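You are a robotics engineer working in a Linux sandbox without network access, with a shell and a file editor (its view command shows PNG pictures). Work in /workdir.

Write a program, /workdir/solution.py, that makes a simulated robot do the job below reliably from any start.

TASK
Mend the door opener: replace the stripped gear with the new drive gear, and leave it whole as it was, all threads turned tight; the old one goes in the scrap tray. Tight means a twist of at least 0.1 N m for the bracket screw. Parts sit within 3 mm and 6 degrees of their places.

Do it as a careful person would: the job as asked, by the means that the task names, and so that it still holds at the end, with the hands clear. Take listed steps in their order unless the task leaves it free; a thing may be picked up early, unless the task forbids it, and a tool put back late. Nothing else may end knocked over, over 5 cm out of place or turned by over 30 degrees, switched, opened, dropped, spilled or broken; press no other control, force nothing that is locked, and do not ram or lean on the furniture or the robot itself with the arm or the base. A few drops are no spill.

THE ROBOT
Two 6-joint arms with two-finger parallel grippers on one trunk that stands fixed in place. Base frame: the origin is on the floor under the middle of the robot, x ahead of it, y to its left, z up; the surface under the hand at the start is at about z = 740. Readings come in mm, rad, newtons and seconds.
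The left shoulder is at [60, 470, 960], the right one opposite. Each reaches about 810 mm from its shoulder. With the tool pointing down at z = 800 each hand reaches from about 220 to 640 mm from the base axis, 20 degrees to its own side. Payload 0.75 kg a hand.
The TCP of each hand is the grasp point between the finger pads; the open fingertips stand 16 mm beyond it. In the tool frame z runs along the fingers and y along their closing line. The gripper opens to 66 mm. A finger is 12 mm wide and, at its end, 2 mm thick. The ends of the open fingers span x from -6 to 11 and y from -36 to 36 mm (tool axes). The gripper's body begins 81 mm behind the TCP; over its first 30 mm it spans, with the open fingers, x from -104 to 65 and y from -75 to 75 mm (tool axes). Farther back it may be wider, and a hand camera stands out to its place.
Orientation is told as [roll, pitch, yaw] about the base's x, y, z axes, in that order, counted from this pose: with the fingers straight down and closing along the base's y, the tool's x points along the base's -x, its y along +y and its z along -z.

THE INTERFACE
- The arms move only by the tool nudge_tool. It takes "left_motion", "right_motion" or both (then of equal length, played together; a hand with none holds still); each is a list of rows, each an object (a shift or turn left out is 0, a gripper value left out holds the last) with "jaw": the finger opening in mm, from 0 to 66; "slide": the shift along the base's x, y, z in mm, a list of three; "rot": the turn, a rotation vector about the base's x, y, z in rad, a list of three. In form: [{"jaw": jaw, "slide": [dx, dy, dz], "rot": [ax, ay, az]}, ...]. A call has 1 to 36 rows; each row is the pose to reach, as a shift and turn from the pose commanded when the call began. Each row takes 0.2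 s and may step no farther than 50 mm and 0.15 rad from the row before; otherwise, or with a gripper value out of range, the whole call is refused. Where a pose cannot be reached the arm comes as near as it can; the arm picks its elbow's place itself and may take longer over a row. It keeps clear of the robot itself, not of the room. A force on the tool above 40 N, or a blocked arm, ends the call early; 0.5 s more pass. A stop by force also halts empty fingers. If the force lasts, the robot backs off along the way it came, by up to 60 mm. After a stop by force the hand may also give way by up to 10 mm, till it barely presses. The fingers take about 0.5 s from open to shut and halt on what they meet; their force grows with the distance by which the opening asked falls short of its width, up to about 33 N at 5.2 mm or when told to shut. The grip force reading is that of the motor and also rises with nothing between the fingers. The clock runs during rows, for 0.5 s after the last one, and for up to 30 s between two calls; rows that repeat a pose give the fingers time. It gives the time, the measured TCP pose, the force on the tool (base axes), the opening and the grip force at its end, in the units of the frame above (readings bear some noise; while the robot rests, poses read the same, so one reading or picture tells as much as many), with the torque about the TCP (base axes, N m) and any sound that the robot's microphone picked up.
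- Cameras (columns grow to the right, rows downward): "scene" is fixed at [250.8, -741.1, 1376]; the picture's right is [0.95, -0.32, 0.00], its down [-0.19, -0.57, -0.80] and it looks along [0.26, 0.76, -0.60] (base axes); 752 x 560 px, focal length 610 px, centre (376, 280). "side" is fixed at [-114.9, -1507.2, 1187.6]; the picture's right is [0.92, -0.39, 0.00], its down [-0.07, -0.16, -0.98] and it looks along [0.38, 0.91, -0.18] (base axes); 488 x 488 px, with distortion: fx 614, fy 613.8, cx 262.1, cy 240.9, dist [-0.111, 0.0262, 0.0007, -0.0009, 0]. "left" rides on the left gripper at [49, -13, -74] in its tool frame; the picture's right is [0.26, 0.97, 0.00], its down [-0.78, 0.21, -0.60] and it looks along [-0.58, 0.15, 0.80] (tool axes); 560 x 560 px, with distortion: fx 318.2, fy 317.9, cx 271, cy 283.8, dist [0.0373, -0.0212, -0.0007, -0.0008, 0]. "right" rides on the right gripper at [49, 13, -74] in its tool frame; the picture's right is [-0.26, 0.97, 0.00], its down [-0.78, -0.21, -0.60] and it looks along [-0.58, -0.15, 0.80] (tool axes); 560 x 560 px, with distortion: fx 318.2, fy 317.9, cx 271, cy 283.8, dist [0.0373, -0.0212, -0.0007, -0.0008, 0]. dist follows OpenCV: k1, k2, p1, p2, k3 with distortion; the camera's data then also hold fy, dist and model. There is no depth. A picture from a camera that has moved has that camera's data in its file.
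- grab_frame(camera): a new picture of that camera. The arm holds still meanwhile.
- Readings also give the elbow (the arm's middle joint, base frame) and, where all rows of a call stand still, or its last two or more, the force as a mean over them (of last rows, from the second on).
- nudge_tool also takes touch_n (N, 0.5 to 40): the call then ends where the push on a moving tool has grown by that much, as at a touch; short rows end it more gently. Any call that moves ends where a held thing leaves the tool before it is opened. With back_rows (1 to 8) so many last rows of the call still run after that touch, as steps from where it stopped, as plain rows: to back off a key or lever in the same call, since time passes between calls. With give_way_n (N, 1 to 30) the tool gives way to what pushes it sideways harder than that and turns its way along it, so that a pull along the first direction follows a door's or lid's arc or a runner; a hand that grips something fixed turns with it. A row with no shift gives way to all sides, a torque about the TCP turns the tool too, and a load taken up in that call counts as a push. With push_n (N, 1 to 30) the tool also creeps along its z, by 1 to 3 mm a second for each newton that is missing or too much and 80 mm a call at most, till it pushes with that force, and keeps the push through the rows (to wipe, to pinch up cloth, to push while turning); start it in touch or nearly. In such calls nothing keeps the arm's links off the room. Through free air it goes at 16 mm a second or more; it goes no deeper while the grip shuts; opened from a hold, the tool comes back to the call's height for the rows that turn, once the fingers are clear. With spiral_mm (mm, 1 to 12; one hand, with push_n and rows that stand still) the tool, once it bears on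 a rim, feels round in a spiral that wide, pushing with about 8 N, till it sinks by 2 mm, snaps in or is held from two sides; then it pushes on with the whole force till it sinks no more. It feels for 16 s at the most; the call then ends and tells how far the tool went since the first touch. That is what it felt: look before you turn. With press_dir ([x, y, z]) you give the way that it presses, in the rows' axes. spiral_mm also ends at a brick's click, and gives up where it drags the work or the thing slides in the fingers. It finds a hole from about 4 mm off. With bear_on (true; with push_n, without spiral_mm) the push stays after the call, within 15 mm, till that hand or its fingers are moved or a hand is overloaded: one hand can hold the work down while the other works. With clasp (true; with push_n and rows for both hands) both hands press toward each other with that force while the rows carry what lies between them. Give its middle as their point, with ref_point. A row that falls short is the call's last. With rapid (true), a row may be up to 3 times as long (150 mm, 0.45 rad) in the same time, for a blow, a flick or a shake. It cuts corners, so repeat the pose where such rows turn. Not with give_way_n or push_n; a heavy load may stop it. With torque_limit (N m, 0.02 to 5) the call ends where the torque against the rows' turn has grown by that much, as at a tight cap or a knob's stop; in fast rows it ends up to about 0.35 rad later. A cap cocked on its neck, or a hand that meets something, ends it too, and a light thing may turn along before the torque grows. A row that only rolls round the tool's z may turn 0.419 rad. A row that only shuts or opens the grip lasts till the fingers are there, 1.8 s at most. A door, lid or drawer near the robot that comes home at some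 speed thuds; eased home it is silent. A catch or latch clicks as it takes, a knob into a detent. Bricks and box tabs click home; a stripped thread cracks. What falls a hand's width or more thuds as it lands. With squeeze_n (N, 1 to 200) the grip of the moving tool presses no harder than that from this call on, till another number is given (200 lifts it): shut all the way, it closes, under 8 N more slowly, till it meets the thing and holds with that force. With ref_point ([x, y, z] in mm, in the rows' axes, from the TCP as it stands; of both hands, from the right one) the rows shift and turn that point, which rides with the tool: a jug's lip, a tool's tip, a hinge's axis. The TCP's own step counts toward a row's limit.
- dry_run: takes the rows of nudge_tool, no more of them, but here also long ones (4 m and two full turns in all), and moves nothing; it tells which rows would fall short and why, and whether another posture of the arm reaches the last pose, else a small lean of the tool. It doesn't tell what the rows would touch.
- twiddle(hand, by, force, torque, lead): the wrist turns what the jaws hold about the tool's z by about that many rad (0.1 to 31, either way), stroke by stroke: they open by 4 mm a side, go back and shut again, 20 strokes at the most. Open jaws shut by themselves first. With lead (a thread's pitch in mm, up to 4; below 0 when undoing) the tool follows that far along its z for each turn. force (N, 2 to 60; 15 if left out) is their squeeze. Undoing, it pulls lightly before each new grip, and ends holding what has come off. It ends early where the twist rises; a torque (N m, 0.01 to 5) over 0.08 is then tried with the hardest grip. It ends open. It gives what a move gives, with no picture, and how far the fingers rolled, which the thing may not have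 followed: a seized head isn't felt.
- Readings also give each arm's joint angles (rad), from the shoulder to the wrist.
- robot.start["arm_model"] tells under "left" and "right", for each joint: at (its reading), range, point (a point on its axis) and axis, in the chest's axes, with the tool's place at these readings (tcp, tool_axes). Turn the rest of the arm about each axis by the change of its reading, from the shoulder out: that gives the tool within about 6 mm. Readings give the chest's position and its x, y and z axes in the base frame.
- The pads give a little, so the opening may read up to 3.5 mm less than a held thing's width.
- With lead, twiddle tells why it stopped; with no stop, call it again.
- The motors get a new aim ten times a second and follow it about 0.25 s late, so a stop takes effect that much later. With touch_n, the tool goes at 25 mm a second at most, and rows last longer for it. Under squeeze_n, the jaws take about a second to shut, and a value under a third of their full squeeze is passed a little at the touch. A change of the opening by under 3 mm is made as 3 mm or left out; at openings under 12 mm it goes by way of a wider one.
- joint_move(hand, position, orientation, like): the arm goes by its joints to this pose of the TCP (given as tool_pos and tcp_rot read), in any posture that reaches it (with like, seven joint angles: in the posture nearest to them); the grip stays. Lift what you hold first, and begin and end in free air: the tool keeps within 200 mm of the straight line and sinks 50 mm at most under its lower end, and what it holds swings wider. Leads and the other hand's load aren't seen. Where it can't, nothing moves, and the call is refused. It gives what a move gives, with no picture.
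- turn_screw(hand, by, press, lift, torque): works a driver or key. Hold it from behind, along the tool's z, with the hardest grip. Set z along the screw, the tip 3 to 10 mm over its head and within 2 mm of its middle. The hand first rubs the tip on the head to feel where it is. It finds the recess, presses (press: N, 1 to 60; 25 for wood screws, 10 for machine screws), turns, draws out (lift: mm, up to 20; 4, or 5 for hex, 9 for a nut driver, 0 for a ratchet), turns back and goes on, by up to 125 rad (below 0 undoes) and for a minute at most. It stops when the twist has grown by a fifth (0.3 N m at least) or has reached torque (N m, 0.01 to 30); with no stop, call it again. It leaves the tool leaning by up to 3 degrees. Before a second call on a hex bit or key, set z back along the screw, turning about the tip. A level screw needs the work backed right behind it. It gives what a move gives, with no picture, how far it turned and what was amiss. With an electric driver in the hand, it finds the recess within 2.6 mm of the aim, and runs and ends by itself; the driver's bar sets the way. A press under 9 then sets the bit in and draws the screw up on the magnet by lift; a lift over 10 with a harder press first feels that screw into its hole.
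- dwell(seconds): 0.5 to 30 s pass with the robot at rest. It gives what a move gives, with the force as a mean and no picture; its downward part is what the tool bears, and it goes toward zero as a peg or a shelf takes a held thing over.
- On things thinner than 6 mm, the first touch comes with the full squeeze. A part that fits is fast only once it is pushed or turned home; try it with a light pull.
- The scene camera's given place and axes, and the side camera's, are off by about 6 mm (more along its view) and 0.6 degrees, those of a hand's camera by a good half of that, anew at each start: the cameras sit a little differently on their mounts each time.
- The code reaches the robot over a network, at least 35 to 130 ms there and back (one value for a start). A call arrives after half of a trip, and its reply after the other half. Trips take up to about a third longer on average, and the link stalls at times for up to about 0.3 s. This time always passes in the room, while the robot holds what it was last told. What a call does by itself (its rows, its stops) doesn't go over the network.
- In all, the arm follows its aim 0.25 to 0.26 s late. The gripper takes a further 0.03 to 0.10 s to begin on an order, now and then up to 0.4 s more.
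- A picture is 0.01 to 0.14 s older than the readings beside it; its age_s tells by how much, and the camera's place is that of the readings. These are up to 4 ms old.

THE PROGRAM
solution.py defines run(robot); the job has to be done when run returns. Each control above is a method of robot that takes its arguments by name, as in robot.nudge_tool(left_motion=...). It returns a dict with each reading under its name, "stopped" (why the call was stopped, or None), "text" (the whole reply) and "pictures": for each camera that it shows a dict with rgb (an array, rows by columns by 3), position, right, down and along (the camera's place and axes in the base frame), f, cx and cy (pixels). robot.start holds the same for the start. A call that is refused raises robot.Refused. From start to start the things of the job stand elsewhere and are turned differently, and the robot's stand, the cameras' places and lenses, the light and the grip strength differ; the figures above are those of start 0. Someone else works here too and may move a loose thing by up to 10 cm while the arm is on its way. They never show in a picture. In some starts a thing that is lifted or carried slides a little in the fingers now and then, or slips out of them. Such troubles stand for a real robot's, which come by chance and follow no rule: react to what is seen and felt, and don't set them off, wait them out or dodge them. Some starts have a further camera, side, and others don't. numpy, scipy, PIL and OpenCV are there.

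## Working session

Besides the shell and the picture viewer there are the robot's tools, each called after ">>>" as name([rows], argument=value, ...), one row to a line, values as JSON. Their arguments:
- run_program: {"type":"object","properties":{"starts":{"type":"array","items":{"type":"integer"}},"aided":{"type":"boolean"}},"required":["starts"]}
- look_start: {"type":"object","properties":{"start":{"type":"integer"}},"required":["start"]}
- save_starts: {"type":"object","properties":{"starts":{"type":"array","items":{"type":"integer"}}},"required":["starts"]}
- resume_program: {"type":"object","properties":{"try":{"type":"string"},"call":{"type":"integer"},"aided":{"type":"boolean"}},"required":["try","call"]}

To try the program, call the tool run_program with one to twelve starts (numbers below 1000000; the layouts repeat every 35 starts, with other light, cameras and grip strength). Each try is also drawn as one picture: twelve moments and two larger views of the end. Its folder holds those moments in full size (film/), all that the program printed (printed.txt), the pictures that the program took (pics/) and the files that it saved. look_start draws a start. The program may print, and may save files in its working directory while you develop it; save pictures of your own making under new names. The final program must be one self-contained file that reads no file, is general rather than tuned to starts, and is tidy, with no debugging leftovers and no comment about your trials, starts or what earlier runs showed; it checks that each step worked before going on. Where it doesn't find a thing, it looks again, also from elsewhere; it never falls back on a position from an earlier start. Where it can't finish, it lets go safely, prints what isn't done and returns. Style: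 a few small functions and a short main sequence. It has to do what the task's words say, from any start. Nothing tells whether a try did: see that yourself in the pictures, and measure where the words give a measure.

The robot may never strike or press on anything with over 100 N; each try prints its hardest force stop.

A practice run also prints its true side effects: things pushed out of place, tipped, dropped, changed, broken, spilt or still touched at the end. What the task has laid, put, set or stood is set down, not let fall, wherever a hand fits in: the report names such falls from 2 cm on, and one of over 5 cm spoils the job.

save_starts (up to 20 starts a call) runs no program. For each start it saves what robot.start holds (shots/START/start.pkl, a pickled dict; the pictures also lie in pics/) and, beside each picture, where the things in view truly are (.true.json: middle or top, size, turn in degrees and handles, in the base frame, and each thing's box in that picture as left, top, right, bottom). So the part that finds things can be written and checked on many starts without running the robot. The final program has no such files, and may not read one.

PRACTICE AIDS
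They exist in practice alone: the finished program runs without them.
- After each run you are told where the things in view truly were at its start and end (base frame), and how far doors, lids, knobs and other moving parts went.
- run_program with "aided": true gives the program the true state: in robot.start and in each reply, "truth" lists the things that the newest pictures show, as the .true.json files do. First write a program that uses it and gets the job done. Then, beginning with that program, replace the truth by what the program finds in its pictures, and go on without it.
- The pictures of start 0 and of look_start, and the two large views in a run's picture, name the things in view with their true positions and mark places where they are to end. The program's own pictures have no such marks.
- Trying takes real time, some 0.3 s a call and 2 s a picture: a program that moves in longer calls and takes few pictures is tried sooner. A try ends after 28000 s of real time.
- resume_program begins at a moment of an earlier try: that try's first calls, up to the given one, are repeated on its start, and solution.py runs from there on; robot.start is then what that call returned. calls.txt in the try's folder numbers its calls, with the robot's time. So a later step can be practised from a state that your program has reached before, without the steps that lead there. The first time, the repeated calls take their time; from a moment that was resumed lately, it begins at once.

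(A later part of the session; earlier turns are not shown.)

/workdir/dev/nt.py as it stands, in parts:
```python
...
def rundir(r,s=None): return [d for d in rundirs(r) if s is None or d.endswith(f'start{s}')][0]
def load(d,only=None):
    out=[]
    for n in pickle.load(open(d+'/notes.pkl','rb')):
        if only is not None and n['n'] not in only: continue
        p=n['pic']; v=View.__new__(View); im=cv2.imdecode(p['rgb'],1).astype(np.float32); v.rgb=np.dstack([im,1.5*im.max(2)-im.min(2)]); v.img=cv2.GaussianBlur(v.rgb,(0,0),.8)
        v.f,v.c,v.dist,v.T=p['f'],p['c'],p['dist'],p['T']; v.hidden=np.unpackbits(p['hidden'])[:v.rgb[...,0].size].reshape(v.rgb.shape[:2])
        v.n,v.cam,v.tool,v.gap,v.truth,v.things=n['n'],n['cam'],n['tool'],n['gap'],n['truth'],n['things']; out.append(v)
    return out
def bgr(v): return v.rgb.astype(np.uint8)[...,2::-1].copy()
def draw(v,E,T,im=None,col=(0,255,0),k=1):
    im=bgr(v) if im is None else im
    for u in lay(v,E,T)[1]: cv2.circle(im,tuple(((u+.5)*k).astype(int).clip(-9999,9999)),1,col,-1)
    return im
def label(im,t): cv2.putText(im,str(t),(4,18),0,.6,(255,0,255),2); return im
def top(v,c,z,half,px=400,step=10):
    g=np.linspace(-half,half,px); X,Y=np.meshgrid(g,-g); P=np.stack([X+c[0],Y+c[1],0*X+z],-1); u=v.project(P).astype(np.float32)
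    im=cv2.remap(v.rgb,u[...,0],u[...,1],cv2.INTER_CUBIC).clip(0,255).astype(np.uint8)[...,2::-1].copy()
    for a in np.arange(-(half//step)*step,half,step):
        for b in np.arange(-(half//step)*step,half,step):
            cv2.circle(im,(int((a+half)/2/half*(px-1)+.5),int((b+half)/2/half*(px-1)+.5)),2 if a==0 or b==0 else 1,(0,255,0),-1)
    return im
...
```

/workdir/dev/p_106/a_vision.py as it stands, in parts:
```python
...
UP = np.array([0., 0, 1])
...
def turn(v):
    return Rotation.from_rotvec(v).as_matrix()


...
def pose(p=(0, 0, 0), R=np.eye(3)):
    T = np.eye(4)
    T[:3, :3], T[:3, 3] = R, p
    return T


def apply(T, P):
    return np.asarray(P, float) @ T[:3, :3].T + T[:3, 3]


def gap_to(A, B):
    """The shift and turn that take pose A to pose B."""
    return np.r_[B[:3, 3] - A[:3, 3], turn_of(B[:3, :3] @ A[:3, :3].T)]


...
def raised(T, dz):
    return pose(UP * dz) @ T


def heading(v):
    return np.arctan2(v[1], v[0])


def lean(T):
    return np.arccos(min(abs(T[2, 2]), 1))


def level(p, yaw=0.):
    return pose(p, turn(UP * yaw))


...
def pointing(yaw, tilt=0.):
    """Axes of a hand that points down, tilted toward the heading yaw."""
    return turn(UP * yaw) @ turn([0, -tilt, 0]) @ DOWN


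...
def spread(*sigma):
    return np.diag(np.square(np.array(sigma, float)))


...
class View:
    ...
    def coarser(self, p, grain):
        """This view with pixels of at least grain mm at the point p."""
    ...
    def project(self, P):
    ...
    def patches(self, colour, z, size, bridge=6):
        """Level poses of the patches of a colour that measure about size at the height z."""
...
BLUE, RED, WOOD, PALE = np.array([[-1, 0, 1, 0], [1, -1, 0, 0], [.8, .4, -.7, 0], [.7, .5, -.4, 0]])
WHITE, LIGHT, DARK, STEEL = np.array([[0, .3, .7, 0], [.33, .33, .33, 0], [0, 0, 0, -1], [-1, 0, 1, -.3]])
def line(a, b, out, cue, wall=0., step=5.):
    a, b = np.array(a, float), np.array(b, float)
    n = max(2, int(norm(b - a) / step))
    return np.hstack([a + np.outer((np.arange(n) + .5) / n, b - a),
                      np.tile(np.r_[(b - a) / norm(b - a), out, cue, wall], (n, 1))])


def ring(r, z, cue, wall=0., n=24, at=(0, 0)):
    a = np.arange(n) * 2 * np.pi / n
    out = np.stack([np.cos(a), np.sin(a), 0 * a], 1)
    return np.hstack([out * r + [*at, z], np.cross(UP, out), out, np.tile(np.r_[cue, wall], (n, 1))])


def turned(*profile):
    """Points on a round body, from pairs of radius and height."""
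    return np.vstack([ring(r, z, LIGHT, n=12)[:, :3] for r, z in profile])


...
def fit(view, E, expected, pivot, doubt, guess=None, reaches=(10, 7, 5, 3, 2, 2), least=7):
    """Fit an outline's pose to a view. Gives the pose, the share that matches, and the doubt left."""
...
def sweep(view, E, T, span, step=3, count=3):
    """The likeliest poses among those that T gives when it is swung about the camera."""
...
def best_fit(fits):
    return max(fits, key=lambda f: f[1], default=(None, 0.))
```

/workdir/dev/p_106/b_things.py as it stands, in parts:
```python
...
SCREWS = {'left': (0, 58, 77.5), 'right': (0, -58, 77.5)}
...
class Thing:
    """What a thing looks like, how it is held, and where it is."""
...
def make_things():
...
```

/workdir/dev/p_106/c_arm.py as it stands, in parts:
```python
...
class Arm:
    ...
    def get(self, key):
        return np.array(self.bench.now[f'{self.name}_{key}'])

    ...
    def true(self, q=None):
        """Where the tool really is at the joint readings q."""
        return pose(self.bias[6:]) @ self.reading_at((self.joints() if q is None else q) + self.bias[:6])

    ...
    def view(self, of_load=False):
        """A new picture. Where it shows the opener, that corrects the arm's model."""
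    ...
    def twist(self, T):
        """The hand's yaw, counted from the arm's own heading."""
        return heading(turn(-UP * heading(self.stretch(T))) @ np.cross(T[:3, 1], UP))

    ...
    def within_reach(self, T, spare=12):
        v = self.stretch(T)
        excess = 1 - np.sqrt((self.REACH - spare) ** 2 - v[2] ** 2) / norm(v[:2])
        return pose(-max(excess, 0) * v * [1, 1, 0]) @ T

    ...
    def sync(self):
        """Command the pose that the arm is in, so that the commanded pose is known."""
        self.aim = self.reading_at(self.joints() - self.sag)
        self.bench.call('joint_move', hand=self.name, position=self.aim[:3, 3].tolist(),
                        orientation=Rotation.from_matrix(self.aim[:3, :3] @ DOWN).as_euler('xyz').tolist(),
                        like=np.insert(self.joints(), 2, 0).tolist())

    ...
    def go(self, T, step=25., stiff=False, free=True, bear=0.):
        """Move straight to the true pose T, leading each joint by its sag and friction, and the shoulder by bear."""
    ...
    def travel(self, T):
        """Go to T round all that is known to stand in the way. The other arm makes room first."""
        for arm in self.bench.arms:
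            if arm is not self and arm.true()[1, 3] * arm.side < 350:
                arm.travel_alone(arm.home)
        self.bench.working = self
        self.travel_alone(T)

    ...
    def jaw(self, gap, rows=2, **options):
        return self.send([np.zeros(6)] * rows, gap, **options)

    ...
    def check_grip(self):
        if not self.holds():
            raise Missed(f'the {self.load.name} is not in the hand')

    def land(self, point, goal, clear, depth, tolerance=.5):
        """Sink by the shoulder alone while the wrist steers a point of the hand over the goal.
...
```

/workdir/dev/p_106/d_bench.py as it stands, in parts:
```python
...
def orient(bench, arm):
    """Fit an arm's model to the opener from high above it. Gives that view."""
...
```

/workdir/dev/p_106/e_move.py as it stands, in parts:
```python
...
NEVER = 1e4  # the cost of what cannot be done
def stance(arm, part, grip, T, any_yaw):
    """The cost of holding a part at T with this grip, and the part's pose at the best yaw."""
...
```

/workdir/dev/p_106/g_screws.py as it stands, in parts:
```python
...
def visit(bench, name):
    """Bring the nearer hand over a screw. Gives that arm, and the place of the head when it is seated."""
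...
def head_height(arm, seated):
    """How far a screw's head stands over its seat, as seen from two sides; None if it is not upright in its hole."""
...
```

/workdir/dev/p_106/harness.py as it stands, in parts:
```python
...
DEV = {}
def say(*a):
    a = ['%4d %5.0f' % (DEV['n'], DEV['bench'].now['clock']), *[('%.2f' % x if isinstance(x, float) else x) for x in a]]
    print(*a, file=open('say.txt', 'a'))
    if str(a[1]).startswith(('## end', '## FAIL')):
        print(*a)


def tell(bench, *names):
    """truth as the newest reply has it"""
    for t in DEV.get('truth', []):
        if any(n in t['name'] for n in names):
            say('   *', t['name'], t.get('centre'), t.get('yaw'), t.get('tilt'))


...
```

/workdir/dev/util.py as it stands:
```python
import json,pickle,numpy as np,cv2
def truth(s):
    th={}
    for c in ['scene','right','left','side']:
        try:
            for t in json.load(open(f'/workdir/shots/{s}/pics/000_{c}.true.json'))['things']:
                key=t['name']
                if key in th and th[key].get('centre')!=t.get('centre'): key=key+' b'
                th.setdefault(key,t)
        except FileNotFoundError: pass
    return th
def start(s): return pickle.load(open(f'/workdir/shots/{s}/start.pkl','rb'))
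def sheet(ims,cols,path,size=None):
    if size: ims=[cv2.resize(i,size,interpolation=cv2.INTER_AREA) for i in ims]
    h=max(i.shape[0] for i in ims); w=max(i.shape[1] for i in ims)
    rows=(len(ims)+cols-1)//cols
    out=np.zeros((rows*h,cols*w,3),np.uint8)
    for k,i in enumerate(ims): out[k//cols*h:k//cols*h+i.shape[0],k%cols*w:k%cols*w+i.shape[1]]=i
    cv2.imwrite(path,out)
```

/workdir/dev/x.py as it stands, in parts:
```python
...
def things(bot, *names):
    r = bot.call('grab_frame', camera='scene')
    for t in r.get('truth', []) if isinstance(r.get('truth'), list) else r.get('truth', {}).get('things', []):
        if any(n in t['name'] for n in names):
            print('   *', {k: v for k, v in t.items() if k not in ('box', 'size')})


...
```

View /workdir/dev/a.png

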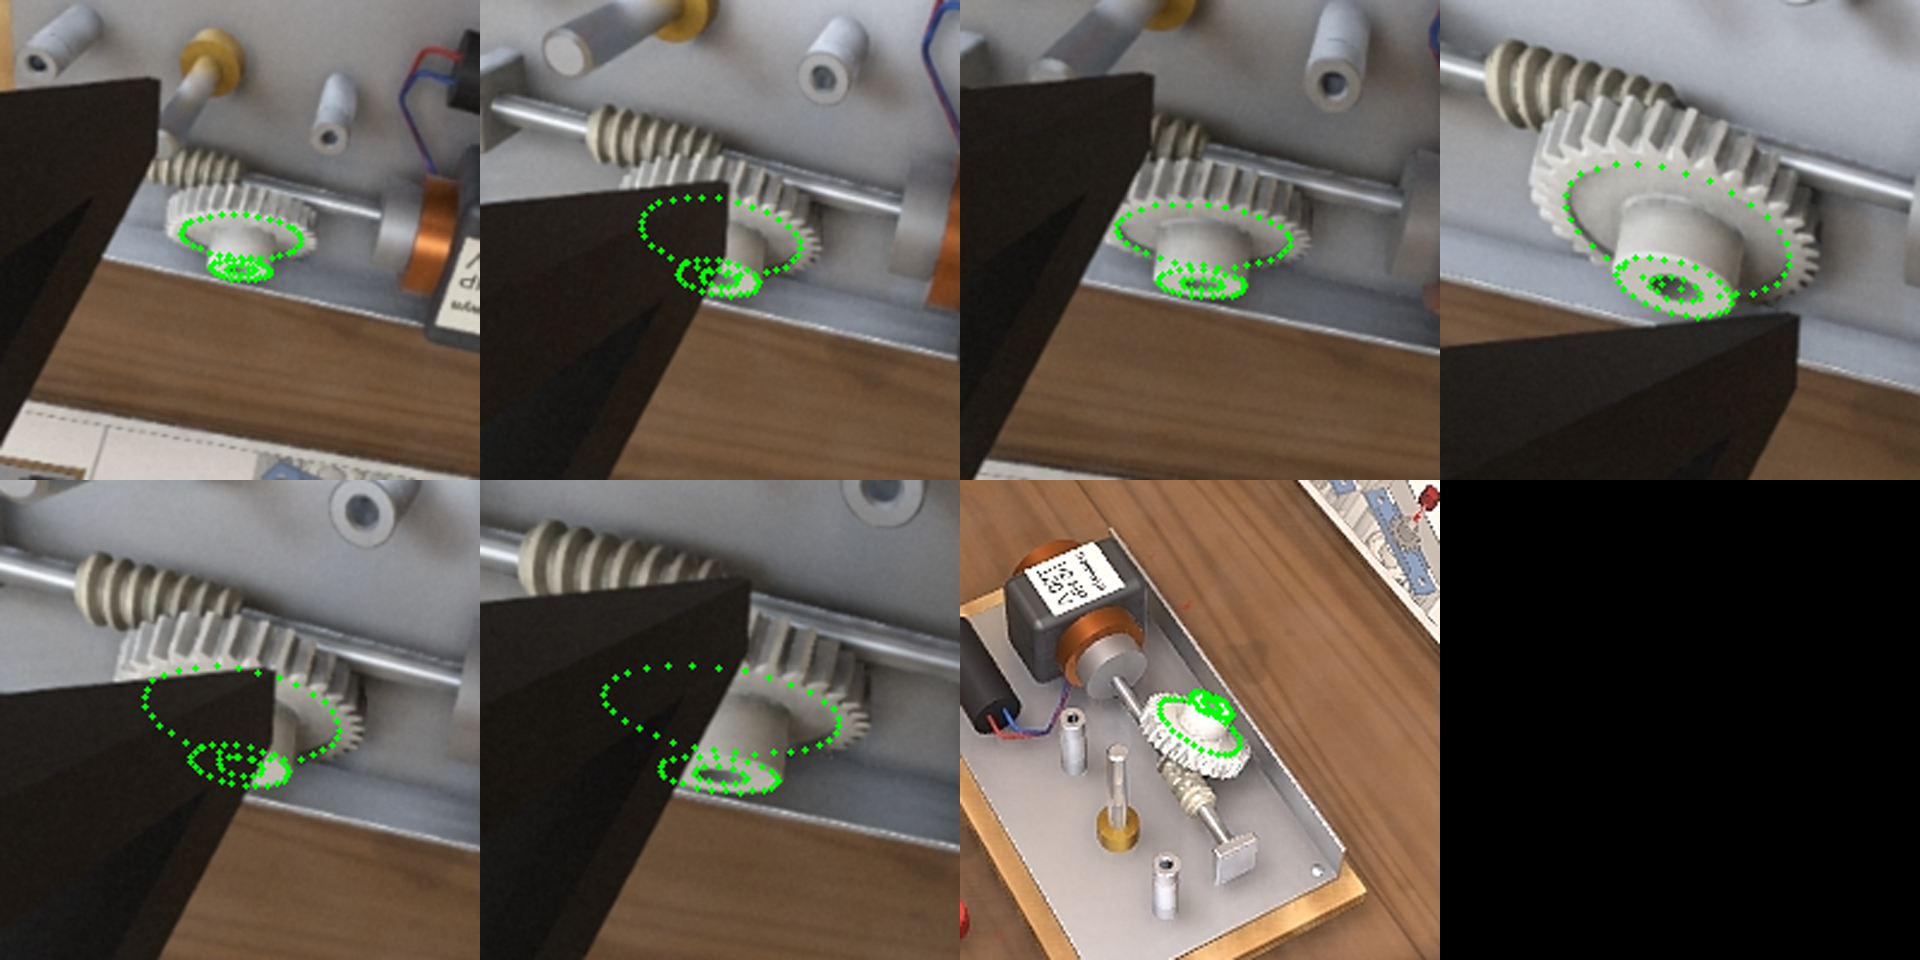

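```bash
cd /workdir/dev; cat > u2.py <<'E'
from nt import *
import time
vs=load(rundir(110)); g=make_things()['new']
O=vs[0].things['opener'][0]; C=apply(O,(74,27,52))
def anyhow(self,view,near,span,keep=1):
    tilts=[np.zeros(3),*.35*ring(1,0,LIGHT,n=6)[:,:3],*.7*ring(1,0,LIGHT,n=12)[:,:3]]
    coarse=view.coarser(near[:3,3],self.grain)
    px=int(span*coarse.f[0]/norm(near[:3,3]-view.T[:3,3]))
    out=[]
    for tilt in tilts:
        for G in sweep(coarse,self.edges,near@pose(R=turn(tilt)),px,2,keep):
            T,good=self.fit(view,G,(8,8,12),(.15,.15))
            T2,good2=self.fit(view,T,(4,4,8),(.15,.15))
            out.append((good,good2,T2))
    return out
for v in vs:
    t=time.time(); near=O@pose((20,50,35))
    out=anyhow(g,v,near,150,2)
    d=np.array([norm(apply(T,UP*15)-C) for _,_,T in out]); s=np.array([(a,b) for a,b,_ in out])
    k=np.argsort(-s.sum(1))[:5]
    print(v.n,f'{time.time()-t:.1f}s',*[f'{s[i]} d{d[i]:.0f}' for i in k])
E
python3 u2.py
```

```text
403 2.7s [0.57 0.69] d29 [0.5  0.56] d24 [0.49 0.55] d30 [0.49 0.52] d29 [0.47 0.51] d141
406 2.6s [0.44 0.52] d73 [0.47 0.44] d75 [0.41 0.43] d49 [0.42 0.41] d86 [0.41 0.4 ] d115
409 2.3s [0.54 0.58] d142 [0.44 0.44] d103 [0.44 0.41] d25 [0.37 0.43] d39 [0.44 0.33] d57
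412 2.3s [0.49 0.52] d137 [0.49 0.49] d55 [0.42 0.47] d133 [0.41 0.46] d49 [0.41 0.43] d48
415 2.3s [0.47 0.5 ] d52 [0.41 0.44] d116 [0.46 0.39] d58 [0.41 0.43] d127 [0.41 0.43] d76
418 2.1s [0.45 0.47] d58 [0.47 0.44] d57 [0.46 0.43] d53 [0.43 0.43] d115 [0.38 0.43] d85
421 1.9s [0.91 0.84] d2 [0.81 0.8 ] d6 [0.71 0.61] d129 [0.61 0.63] d129 [0.56 0.64] d129
```

```bash
cd /workdir/dev; python3 mp.py last=9; sed -n 520,560p ../runs/107_start1072/calls.txt | tr '\n' ';'; cat p/g_screws.py | grep -n "#D"; grep -n "#D" p/c_arm.py p/d_bench.py p/e_move.py | cut -c1-170
```

```text
520 860.5 s grab_frame;521 861.6 s nudge_tool;522 862.9 s nudge_tool;523 864.2 s nudge_tool;524 865.4 s nudge_tool;525 866.7 s nudge_tool;526 867.9 s nudge_tool;527 869.2 s nudge_tool;528 870.4 s nudge_tool;529 871.7 s nudge_tool;530 873.5 s nudge_tool;531 879.3 s nudge_tool;532 880.2 s joint_move;533 881.0 s nudge_tool;534 881.9 s nudge_tool;535 882.7 s nudge_tool;536 884.8 s nudge_tool;537 887.5 s nudge_tool;538 888.6 s dwell;539 888.7 s grab_frame;540 890.3 s nudge_tool;541 891.3 s nudge_tool;542 893.2 s nudge_tool;543 895.2 s nudge_tool;544 897.5 s nudge_tool;545 898.5 s nudge_tool;546 899.6 s dwell;547 899.8 s grab_frame;548 900.7 s nudge_tool;549 901.8 s nudge_tool;550 903.4 s nudge_tool;551 904.5 s dwell;552 904.7 s grab_frame;553 907.1 s nudge_tool;554 908.2 s dwell;555 908.4 s grab_frame;556 909.7 s nudge_tool;557 910.9 s dwell;558 911.0 s grab_frame;559 913.2 s nudge_tool;560 914.3 s dwell;35:            say('  head', T[:3, 3] - seated, good, view.located); tell(arm.bench, 'bracket screw')  #D
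56:    a = apply(arm.true(), TIPS) - p  #D
59:        say('  stroke', a, apply(arm.true(), TIPS) - p, arm.get('ft_force'), arm.get('finger_gap'))  #D
p/c_arm.py:111:        say('calibrate', self.name, T[:3, 3], good)  #D
p/c_arm.py:130:        self.bench.note(self, view)  #D
p/c_arm.py:143:        say('  locate', self.name, gap_to(tool, target)[:3], np.degrees(gap_to(tool, target)[3:]), good, np.sqrt(np.diag(left))[:3])  #D
p/c_arm.py:212:        say('  route', self.name, A[:3, 3].round(), [raised(poses[k], lifts[k])[:3, 3].round() for k in corners if lifts[k]], B[:3, 3].round())  #D
p/c_arm.py:232:            say('STOPPED', stopped, self.true()[:3, 3], self.get('finger_gap'))  #D
p/c_arm.py:313:            say('    land', -miss)  #D
p/c_arm.py:321:                say('    landed', apply(self.true(), point) - goal, self.get('ft_force'), 20 - left)  #D
p/c_arm.py:335:            say('   ease', gap_to(T, self.true())[:3], self.get('ft_force'))  #D
p/c_arm.py:340:                    say('    rock', gap_to(T, self.true())[:3], self.get('ft_force'))  #D
p/c_arm.py:351:            say('   seek', gap_to(T, self.true())[:3], self.get('ft_force'), str(self.bench.now['stopped'])[29:90], self.bench.now.get('heard'))  #D
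p/d_bench.py:63:        view = View(self.picture('scene'))  #D
p/d_bench.py:64:        self.note(None, view)  #D
p/d_bench.py:65:        return view  #D
p/d_bench.py:95:        say('find', thing.name, None if T is None else T[:3, 3], good)  #D
p/d_bench.py:132:    say('edge', x[(length > 240) & (x < bench.opener.T[0, 3] - 90)].max(initial=0), length.max(), 'opener', bench.opener.T[0, 3])  #D
p/e_move.py:53:    say('free spot', part.name, best[0], None if best[1] is None else best[1][:3, 3])  #D
p/e_move.py:70:    say('choose', part.name, way[0].name, 'cost', cost, 'tilt', np.degrees(lean(way[1])), *[f'{T[:3, 3].round()} {way[0].twist(T @ way[1]):.2f} {way[0].cle
```

>>> run_program(starts=[1072], aided=true)

```text
start 1072: the program ran to its end; ended at 886 s after 529 calls; force stops 0; side effects: none; picture: runs/111_start1072/film.png
truly, at the start (base frame, mm): new drive gear middle [487.0, 181.0, 755.0], turned -106.0 degrees; bearing bracket middle [450.0, -140.0, 818.0], turned -90.0 degrees; chain sprocket middle [450.0, -140.0, 833.0], turned -90.0 degrees; bracket screw middle [450.0, -82.0, 811.0], turned -90.0 degrees; bracket screw middle [450.0, -198.0, 811.0], turned -90.0 degrees; shaft cap middle [450.0, -140.0, 851.0], turned -90.0 degrees; stripped gear middle [450.0, -140.0, 789.0], turned -90.0 degrees; scrap tray inside top [562.0, -351.0, 744.0], turned -17.0 degrees; cross screwdriver middle [384.0, -501.0, 848.0], turned -78.0 degrees; screw block middle [349.0, -447.0, 775.0], turned -60.0 degrees; scrap tray middle [562.0, -351.0, 754.0], turned -107.0 degrees
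truly, at the end (base frame, mm): new drive gear middle [450.0, -140.0, 789.0], turned 163.0 degrees; bearing bracket middle [450.0, -139.0, 818.0], turned -90.0 degrees; chain sprocket middle [294.0, -77.0, 748.0], turned -71.0 degrees; bracket screw middle [450.0, -82.0, 817.0], turned -102.0 degrees; bracket screw middle [450.0, -198.0, 817.0], turned -107.0 degrees; shaft cap middle [331.0, -138.0, 748.0], turned -79.0 degrees; stripped gear middle [565.0, -347.0, 759.0], turned -78.0 degrees; scrap tray inside top [562.0, -351.0, 744.0], turned -17.0 degrees; scrap tray middle [562.0, -351.0, 754.0], turned -107.0 degrees; screw block middle [349.0, -447.0, 775.0], turned -60.0 degrees; cross screwdriver middle [384.0, -501.0, 848.0], turned -78.0 degrees; leaflet middle [798.0, -128.0, 873.0], turned -102.0 degrees
 529   886 ## end 9 cpu 29.31
```

```bash
cd /workdir/dev; cat > x_look.py <<'E'
def extra(bench):
    arm = bench.working = bench.right
    arm.sync()
    orient(bench, arm)
    for t in DEV['truth']:
        if 'screw' in t['name']: say(t)
    for p, yaw in (((-10, -58, 130), 0), ((-10, -58, 130), 1.5), ((-10, 58, 130), 0), ((-10, 58, 130), 1.5), ((-30, 0, 190), 0)):
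        arm.travel(arm.within_reach(pose(apply(bench.opener.T, p), pointing(yaw))))
        arm.view()
        tell(bench, 'bracket screw')
E
python3 mp.py from=111:1072:9 last=9 x=x_look
```

```text
resume 111_start1072 call 529
```

>>> resume_program(try="107_start1072", call=539, aided=true)

```text
start 1072: the program ran to its end; ended at 932 s after 27 calls; force stops 0; side effects: none; picture: runs/112_start1072/film.png
truly, at the start (base frame, mm): new drive gear middle [487.0, 181.0, 755.0], turned -106.0 degrees; bearing bracket middle [450.0, -140.0, 818.0], turned -90.0 degrees; chain sprocket middle [450.0, -140.0, 833.0], turned -90.0 degrees; bracket screw middle [450.0, -82.0, 811.0], turned -90.0 degrees; bracket screw middle [450.0, -198.0, 811.0], turned -90.0 degrees; shaft cap middle [450.0, -140.0, 851.0], turned -90.0 degrees; stripped gear middle [450.0, -140.0, 789.0], turned -90.0 degrees; scrap tray inside top [562.0, -351.0, 744.0], turned -17.0 degrees; cross screwdriver middle [384.0, -501.0, 848.0], turned -78.0 degrees; screw block middle [349.0, -447.0, 775.0], turned -60.0 degrees; scrap tray middle [562.0, -351.0, 754.0], turned -107.0 degrees
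truly, at the end (base frame, mm): new drive gear middle [450.0, -140.0, 789.0], turned 164.0 degrees; bearing bracket middle [450.0, -140.0, 818.0], turned -90.0 degrees; chain sprocket middle [294.0, -77.0, 748.0], turned -80.0 degrees; bracket screw middle [445.0, -82.0, 819.0], turned -91.0 degrees; bracket screw middle [456.0, -198.0, 819.0], turned -105.0 degrees; shaft cap middle [330.0, -138.0, 748.0], turned -79.0 degrees; stripped gear middle [567.0, -348.0, 759.0], turned -75.0 degrees; scrap tray inside top [562.0, -351.0, 744.0], turned -17.0 degrees; scrap tray middle [562.0, -351.0, 754.0], turned -107.0 degrees; screw block middle [349.0, -447.0, 775.0], turned -60.0 degrees; cross screwdriver middle [384.0, -501.0, 848.0], turned -78.0 degrees; leaflet middle [798.0, -128.0, 873.0], turned -102.0 degrees
 529   889 ## end 9 cpu 0.60
```

```bash
cd /workdir/dev; grep -v route ../runs/112_start1072/say.txt | cut -c1-250 | head -24; python3 - <<'E'
from nt import *
vs=load(rundir(112)); O=vs[0].things['opener'][0]; print(O)
ims=[label(cv2.resize(bgr(v),(480,480)),v.n) for v in vs[:4]]
for v,y in zip(vs[1:5],(-58,-58,58,58)): ims.append(top(v,apply(O,(0,y,0)),740+75.5+4,25,480,5))
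sheet(ims,4,'a.png')
E
```

```text
 529   889 ## end 9 cpu 0.60
 533   895   locate right [ 1.01 -1.82 -0.03] [ 0.04 -0.42 -0.23] 0.88 [0.85 0.59 0.39]
 533   895 {'name': 'bracket screw', 'centre': [445.0, -82.0, 819.0], 'size': [11.0, 11.0, 18.0], 'yaw': -91.0, 'tilt': 66, 'foot_top_z': [809.0, 829.0]}
 533   895 {'name': 'bracket screw', 'centre': [456.0, -198.0, 819.0], 'size': [11.0, 11.0, 18.0], 'yaw': -105.0, 'tilt': 66, 'foot_top_z': [809.0, 829.0]}
 533   895 {'name': 'cross screwdriver', 'centre': [384.0, -501.0, 848.0], 'size': [204.0, 34.0, 31.0], 'yaw': -78.0, 'tilt': 86, 'foot_top_z': [745.0, 951.0], 'handles': [[383.0, -496.0, 905.0]]}
 533   895 {'name': 'screw block', 'centre': [349.0, -447.0, 775.0], 'size': [162.0, 70.0, 70.0], 'yaw': -60.0, 'tilt': 0, 'foot_top_z': [740.0, 810.0]}
 536   899   locate right [-1.29  1.87 -0.57] [-0.12 -0.04  0.15] 0.93 [0.25 0.25 0.27]
 536   899    * bracket screw [445.0, -82.0, 819.0] -91.00 66
 536   899    * bracket screw [456.0, -198.0, 819.0] -105.00 66
 539   905   locate right [-0.56  0.69  0.02] [0.09 0.18 0.11] 0.86 [0.19 0.14 0.19]
 539   905    * bracket screw [445.0, -82.0, 819.0] -91.00 66
 539   905    * bracket screw [456.0, -198.0, 819.0] -105.00 66
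 547   917   locate right [ 1.44 -0.3   0.96] [-0.08 -0.27 -0.12] 0.75 [0.23 0.18 0.16]
 547   917    * bracket screw [445.0, -82.0, 819.0] -91.00 66
 547   917    * bracket screw [456.0, -198.0, 819.0] -105.00 66
 550   922   locate right [-0.55  0.25  0.23] [ 0.07  0.09 -0.04] 0.64 [0.19 0.21 0.27]
 550   922    * bracket screw [445.0, -82.0, 819.0] -91.00 66
 550   922    * bracket screw [456.0, -198.0, 819.0] -105.00 66
 556   932   locate right [ 0.38 -0.65 -0.52] [-0.11 -0.11  0.04] 0.82 [0.3  0.31 0.28]
 556   932    * bracket screw [445.0, -82.0, 819.0] -91.00 66
 556   932    * bracket screw [456.0, -198.0, 819.0] -105.00 66
[[   1.      0.      0.    438.35]
 [  -0.      1.      0.   -124.3 ]
 [   0.      0.      1.    740.  ]
 [   0.      0.      0.      1.  ]]
```

View /workdir/dev/a.png

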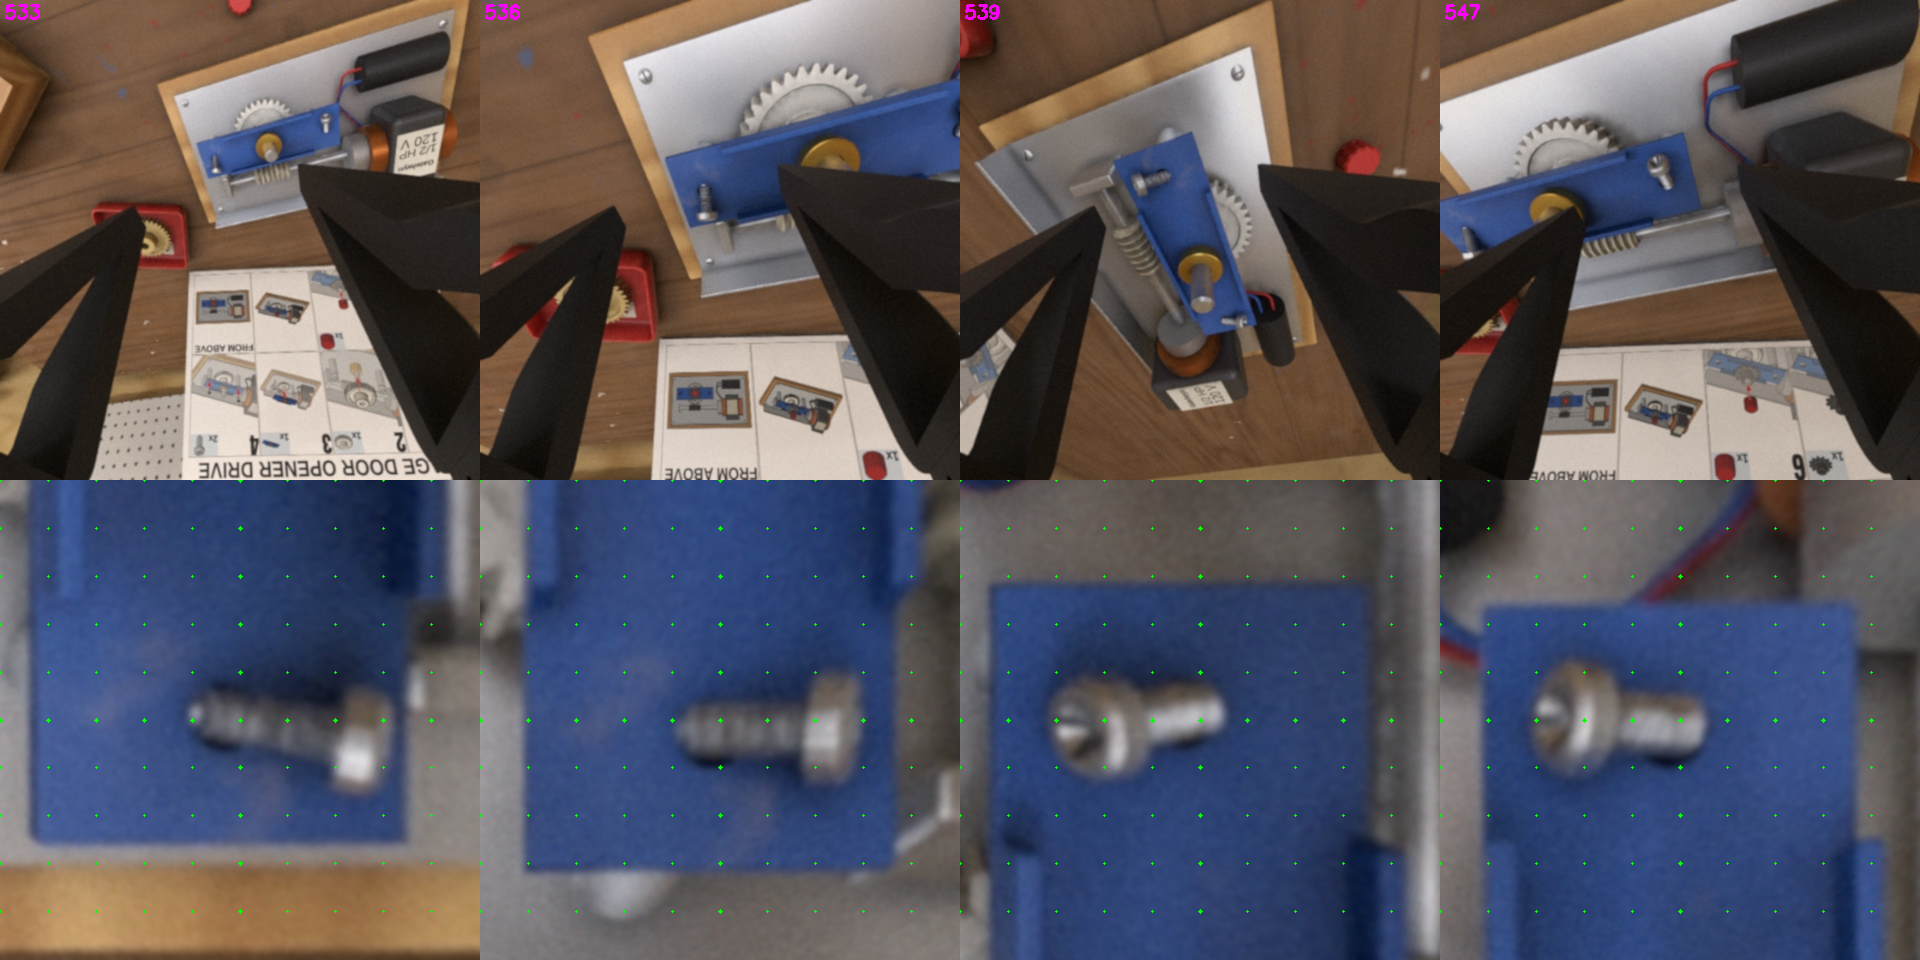

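```bash
cd /workdir/dev; cat > xs.py <<'E'
NIP, POINT = np.array([3.8, 0, 13]), np.array([0, 0, -15.7])


def screw_outline(cue):
    sides = [line((0, s * r, a), (0, s * r, b), (0, s, 0), cue, step=1.2)
             for s in (-1, 1) for r, a, b in ((3, -15, -5), (5.4, -2, 2))]
    return np.vstack([ring(5.4, 2.25, cue, 4.5, 20), *sides, line((0, -2, -16), (0, 2, -16), (0, 0, -1), cue, step=1.2)])


def lying(p, yaw, slope=1.35):
    """The pose of a screw whose head lies at p, with its tip toward the heading yaw."""
    return level(p, yaw) @ pose(R=turn([0, -slope, 0]))


def fit_screw(view, T, shift=5):
    axes = np.kron(np.eye(2), turn(UP * heading(-T[:, 2])))
    doubt = axes @ spread(shift, shift, .3, .001, .1, .25) @ axes.T
    view = view.coarser(T[:3, 3], .6)
    return best_fit(fit(view, screw_outline(cue), T, T[:3, 3], doubt, reaches=(7, 5, 3, 2, 2)) for cue in (-BLUE, STEEL))[:2]
E
cat > u3.py <<'E'
from nt import *
import time
exec(open('xs.py').read())
vs=load(rundir(112)); O=vs[0].things['opener'][0]; ims=[]
for v in vs:
  for y in (-58,58):
    hole=apply(O,(0,y,75.5+5.2)); t=time.time()
    fs=[fit_screw(v,lying(hole-12*np.array([np.cos(a),np.sin(a),0]),a,1.2)) for a in np.arange(12)*np.pi/6]
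    T,good=best_fit(fs)
    print(v.n,y,f'{good:.2f}',apply(inv(O),T[:3,3]),np.degrees([heading(-T[:,2]),lean(T)]),np.sort([f[1] for f in fs])[::-1][:6],f'{time.time()-t:.1f}')
    u=v.project(hole).astype(int); x,yy=np.clip(u-50,0,460); im=cv2.resize(bgr(v),None,fx=3,fy=3,interpolation=cv2.INTER_CUBIC)
    draw(v,screw_outline(LIGHT),T,im,k=3); ims.append(im[3*yy:3*yy+300,3*x:3*x+300])
  print('  patches',[apply(inv(O),P[:3,3]).round() for P in v.patches(steel,740+79,(9,18),2)])
sheet(ims,6,'a.png')
E
python3 u3.py
```

```text
533 -58 0.80 [ 16.17 -60.5   80.71] [170.25  68.31] [0.8  0.76 0.63 0.5  0.35 0.31] 0.2
533 58 0.78 [-10.69  57.94  80.7 ] [-1.17 70.03] [0.78 0.74 0.6  0.38 0.35 0.33] 0.2
  patches [array([-6., 58., 79.]), array([12.,  0., 79.])]
536 -58 0.72 [ 15.74 -60.03  80.71] [174.4   69.53] [0.72 0.52 0.35 0.34 0.33 0.31] 0.2
536 58 0.31 [15.24 58.13 80.71] [178.77  68.26] [0.31 0.28 0.2  0.17 0.12 0.08] 0.1
  patches []
539 -58 0.94 [ 11.42 -59.22  80.7 ] [174.06  68.96] [0.94 0.92 0.35 0.29 0.28 0.27] 0.2
539 58 0.53 [-11.6   55.78  80.69] [ 3.34 69.03] [0.53 0.41 0.36 0.36 0.36 0.35] 0.2
  patches []
547 -58 0.52 [ 11.71 -60.22  80.71] [171.84  67.7 ] [0.52 0.41 0.36 0.35 0.32 0.32] 0.2
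547 58 0.88 [-10.85  57.6   80.7 ] [ 5.23 70.51] [0.88 0.7  0.41 0.33 0.32 0.23] 0.2
  patches [array([-7., 57., 79.])]
550 -58 0.00 [-12.  -58.   80.7] [-0.   68.75] [0. 0. 0. 0. 0. 0.] 0.1
550 58 0.72 [-10.96  58.22  80.7 ] [ 3.44 69.05] [0.72 0.56 0.4  0.33 0.31 0.3 ] 0.2
  patches [array([-6., 58., 79.]), array([11., -6., 79.])]
556 -58 0.66 [ 15.72 -59.9   80.71] [173.76  69.51] [0.66 0.6  0.52 0.48 0.39 0.32] 0.2
556 58 0.66 [-10.92  58.45  80.7 ] [ 2.03 70.23] [0.66 0.45 0.36 0.36 0.35 0.35] 0.2
  patches [array([-6., 58., 79.])]
```

View /workdir/dev/a.png

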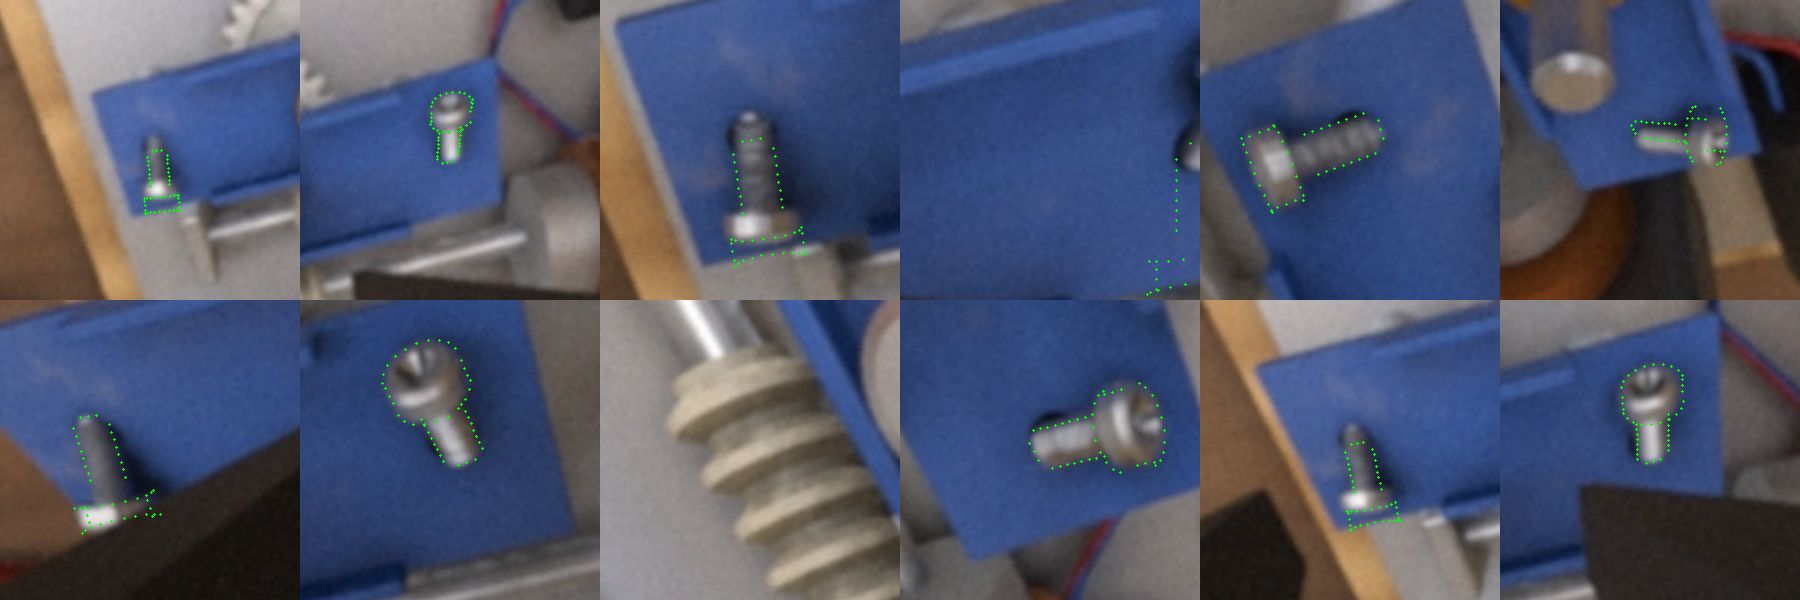

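```bash
cd /workdir/dev; cat > x_stand.py <<'E'
def screw_thing(bench):
    if 'screw' not in bench.things:
        bench.screw = bench.things['screw'] = Thing('screw', (11, 11, 0), None, steel, (0, 0, 0), width=10.8, round=False,
                                                    bulk=POINT[None], hull=turned((5.4, 2), (3, -16)))
    return bench.screw


def screw_trip(bench, T, hole):
    screw = bench.screw
    grips = [pose(R=pointing(0, -tilt)) @ pose(-NIP) for tilt in (.5, .6, .7, .8)]
    ways = [(stance(arm, screw, grip, T, False)[0] + cost, arm, grip, end) for arm in bench.arms for grip in grips
            for cost, end in [stance(arm, screw, grip, level(hole + UP * 12), True)]]
    for w in ways: say('way', w[0], w[1].name, lean(w[2]), w[1].twist(T @ w[2]), w[1].twist(w[3] @ w[2]))
    return min(ways, key=first)


def take_screw(arm, T, grip):
    screw = arm.bench.screw
    arm.jaw(22, 1)
    arm.travel(arm.within_reach(pose(T[:3, 3] + UP * 45, pointing(heading(-T[:, 2])))))
    T, good = fit_screw(arm.view(), T)
    say('screw', apply(inv(arm.bench.opener.T), T[:3, 3]), np.degrees([heading(-T[:, 2]), lean(T)]), good); tell(arm.bench, 'bracket screw')
    arm.travel(raised(T @ grip, 20))
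    T, good = fit_screw(arm.view(), T, 2)
    say('screw', apply(inv(arm.bench.opener.T), T[:3, 3]), np.degrees([heading(-T[:, 2]), lean(T)]), good)
    arm.go(raised(T @ grip, 14))
    arm.land(NIP, T[:3, 3], 7, 1, .8)
    arm.jaw(0, 3, squeeze_n=200)
    say('pinched', gap_to(T @ grip, arm.true())[:3], np.degrees(gap_to(T @ grip, arm.true())[3:]), arm.get('finger_gap'), arm.get('ft_force'))
    arm.load, screw.grip, screw.held = screw, grip, inv(arm.true()) @ T
    screw.held[1, 3] = 0
    arm.go(raised(T @ grip, 25), 8, free=False)
    arm.check_grip()
    arm.view(of_load=True); tell(arm.bench, 'bracket screw')


def insert_screw(arm, end, hole):
    screw = arm.load
    arm.travel(raised(end @ inv(screw.held), 14))
    view, tool = arm.view(of_load=True), arm.true()
    tell(arm.bench, 'bracket screw')
    now = tool @ screw.held
    T, good, _ = fit(view, ring(5.4, 2.25, LIGHT, 4.5, 20), now, now[:3, 3], spread(2, 2, .5, .01, .01, .01), reaches=(10, 7, 5, 3, 2))
    say('in hand', gap_to(now, T)[:3], good, 'at', apply(inv(arm.bench.opener.T), T[:3, 3]), view.sharp)
    if good > .5:
        screw.held = inv(tool) @ T
    arm.land(apply(screw.held, POINT), hole, 3, 5)
    arm.view(of_load=True); tell(arm.bench, 'bracket screw')
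    arm.jaw(21)
    arm.load = None
    arm.go(raised(arm.true(), 25), free=False)
    arm.view(); tell(arm.bench, 'bracket screw')


def extra(bench):
    arm = bench.working = bench.right
    arm.sync()
    screw_thing(bench)
    view = orient(bench, arm)
    for name in ('left', 'right'):
        hole = apply(bench.opener.T, SCREWS[name]) - UP * 2
        T, good = best_fit(fit_screw(view, lying(hole + UP * 5.2, a, 1.17) @ pose(UP * 12) @ pose(-UP * 0)) if 0 else
                           fit_screw(view, lying(hole + UP * 5.2 - 12 * np.array([np.cos(a), np.sin(a), 0]), a, 1.17)) for a in np.arange(12) * np.pi / 6)
        cost, arm, grip, end = screw_trip(bench, T, hole)
        say('trip', cost, arm.name)
        if cost < NEVER:
            take_screw(arm, T, grip)
            insert_screw(arm, end, hole)
            say('height', head_height(*visit(bench, name)))
E
cat xs.py x_stand.py > x_all.py; python3 mp.py from=111:1072:9 last=9 x=x_all
```

```text
resume 111_start1072 call 529
```

>>> resume_program(try="107_start1072", call=539, aided=true)

```text
start 1072: the program ran to its end; ended at 970 s after 58 calls; force stops 0; side effects: none; picture: runs/113_start1072/film.png
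truly, at the start (base frame, mm): new drive gear middle [487.0, 181.0, 755.0], turned -106.0 degrees; bearing bracket middle [450.0, -140.0, 818.0], turned -90.0 degrees; chain sprocket middle [450.0, -140.0, 833.0], turned -90.0 degrees; bracket screw middle [450.0, -82.0, 811.0], turned -90.0 degrees; bracket screw middle [450.0, -198.0, 811.0], turned -90.0 degrees; shaft cap middle [450.0, -140.0, 851.0], turned -90.0 degrees; stripped gear middle [450.0, -140.0, 789.0], turned -90.0 degrees; scrap tray inside top [562.0, -351.0, 744.0], turned -17.0 degrees; cross screwdriver middle [384.0, -501.0, 848.0], turned -78.0 degrees; screw block middle [349.0, -447.0, 775.0], turned -60.0 degrees; scrap tray middle [562.0, -351.0, 754.0], turned -107.0 degrees
truly, at the end (base frame, mm): new drive gear middle [450.0, -140.0, 789.0], turned 164.0 degrees; bearing bracket middle [451.0, -140.0, 818.0], turned -90.0 degrees; chain sprocket middle [294.0, -77.0, 748.0], turned -80.0 degrees; bracket screw middle [450.0, -82.0, 817.0], turned -150.0 degrees; bracket screw middle [455.0, -198.0, 819.0], turned -105.0 degrees; shaft cap middle [330.0, -138.0, 748.0], turned -79.0 degrees; stripped gear middle [567.0, -348.0, 759.0], turned -75.0 degrees; scrap tray inside top [562.0, -351.0, 744.0], turned -17.0 degrees; scrap tray middle [562.0, -351.0, 754.0], turned -107.0 degrees; leaflet middle [798.0, -128.0, 873.0], turned -102.0 degrees; screw block middle [349.0, -447.0, 775.0], turned -60.0 degrees; cross screwdriver middle [384.0, -501.0, 848.0], turned -78.0 degrees
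 529   889 ## end 9 cpu 0.38
```

```bash
cd /workdir/dev; grep -v "route\| land " ../runs/113_start1072/say.txt | cut -c1-200 | head -90; python3 - <<'E'
from nt import *
vs=load(rundir(113))
sheet([label(cv2.resize(bgr(v),(400,400)),v.n) for v in vs[:15]],5,'a.png')
E
```

```text
 529   889 ## end 9 cpu 0.38
 533   895   locate right [ 1.04 -1.78  0.14] [ 0.04 -0.45 -0.23] 0.88 [0.84 0.59 0.39]
 533   895 way 10204.42 left 0.50 1.18 0.84
 533   895 way 20000.00 left 0.60 1.15 0.82
 533   895 way 20000.00 left 0.70 1.12 0.80
 533   895 way 20000.00 left 0.80 1.09 0.79
 533   895 way 454.92 right 0.50 -1.02 -1.56
 533   895 way 448.27 right 0.60 -0.99 -1.53
 533   895 way 454.13 right 0.70 -0.96 -1.49
 533   895 way 463.55 right 0.80 -0.93 -1.47
 533   895 trip 448.27 right
 537   901   locate right [-0.8   1.41  0.18] [ 0.14 -0.14  0.09] 0.54 [0.23 0.54 0.17]
 537   901 screw [-10.75  57.07  80.7 ] [ 4.71 70.26] 0.87
 537   901    * bracket screw [445.0, -82.0, 819.0] -91.00 66
 537   901    * bracket screw [456.0, -198.0, 819.0] -105.00 66
 540   906   locate right [0.69 0.94 0.06] [-0.17 -0.14  0.02] 0.57 [0.44 0.17 0.44]
 540   906 screw [-9.52 57.53 80.73] [ 8.04 71.66] 0.75
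 548   917     landed [-0.45 -0.98  1.47] [-2.2 -2.6  4.3] 6
 549   918 pinched [ 0.51 -0.16  1.81] [-0.8   0.03  1.02] 9.6 [-0.5 -0.5  3.3]
 552   921   locate right [-0.22  0.09  0.11] [-0.05 -0.   -0.  ] 0.54 [0.4  0.15 0.41]
 552   921    * bracket screw [445.0, -83.0, 842.0] -91.00 66
 552   921    * bracket screw [455.0, -198.0, 819.0] -105.00 66
 558   932   locate right [-1.47  0.61 -0.87] [-0.37 -0.04  0.06] 0.76 [0.28 0.17 0.21]
 558   932    * bracket screw [451.0, -82.0, 835.0] -156.00 6
 558   932    * bracket screw [455.0, -198.0, 819.0] -105.00 66
 558   932 in hand [-0.75 -0.05  0.01] 0.42 at [ -0.36  58.15 100.1 ] True
 565   942     landed [ 0.47 -0.07 -2.79] [-0.9 -2.2  1.7] 6
 567   943   locate right [-0.14  0.09  0.06] [ 0.   -0.04 -0.03] 0.65 [0.19 0.12 0.19]
 567   943    * bracket screw [451.0, -82.0, 823.0] -156.00 6
 567   943    * bracket screw [455.0, -198.0, 819.0] -105.00 66
 571   947   locate right [ 0.11 -0.23 -0.12] [-0.06 -0.02  0.01] 0.72 [0.22 0.19 0.26]
 571   947    * bracket screw [450.0, -82.0, 817.0] -150.00 0
 571   947    * bracket screw [455.0, -198.0, 819.0] -105.00 66
 579   961   locate right [-0.07  0.29  0.06] [ 0.04  0.02 -0.17] 0.75 [0.16 0.2  0.29]
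 584   966   locate right [-0.66 -0.11  0.54] [ 0.05  0.19 -0.01] 0.73 [0.17 0.24 0.35]
 584   966   head [-0.81  0.16  6.7 ] 1.00 True
 584   966    * bracket screw [450.0, -82.0, 817.0] -150.00 0
 584   966    * bracket screw [455.0, -198.0, 819.0] -105.00 66
 587   969   locate right [0.83 0.03 0.25] [-0.05 -0.06  0.09] 0.95 [0.14 0.16 0.27]
 587   969   head [-0.79  0.09  6.84] 1.00 True
 587   969    * bracket screw [450.0, -82.0, 817.0] -150.00 0
 587   969    * bracket screw [455.0, -198.0, 819.0] -105.00 66
 587   969 height 6.84
 587   969 way 20000.00 left 0.50 -2.39 0.93
 587   969 way 20000.00 left 0.60 -2.38 0.91
 587   969 way 20000.00 left 0.70 -2.36 0.90
 587   969 way 20000.00 left 0.80 -2.35 0.88
 587   969 way 10250.34 right 0.50 2.50 -0.58
 587   969 way 10260.91 right 0.60 2.49 -0.85
 587   969 way 10275.76 right 0.70 2.47 -0.83
 587   969 way 10291.88 right 0.80 2.44 -0.81
 587   969 trip 10250.34 right
```

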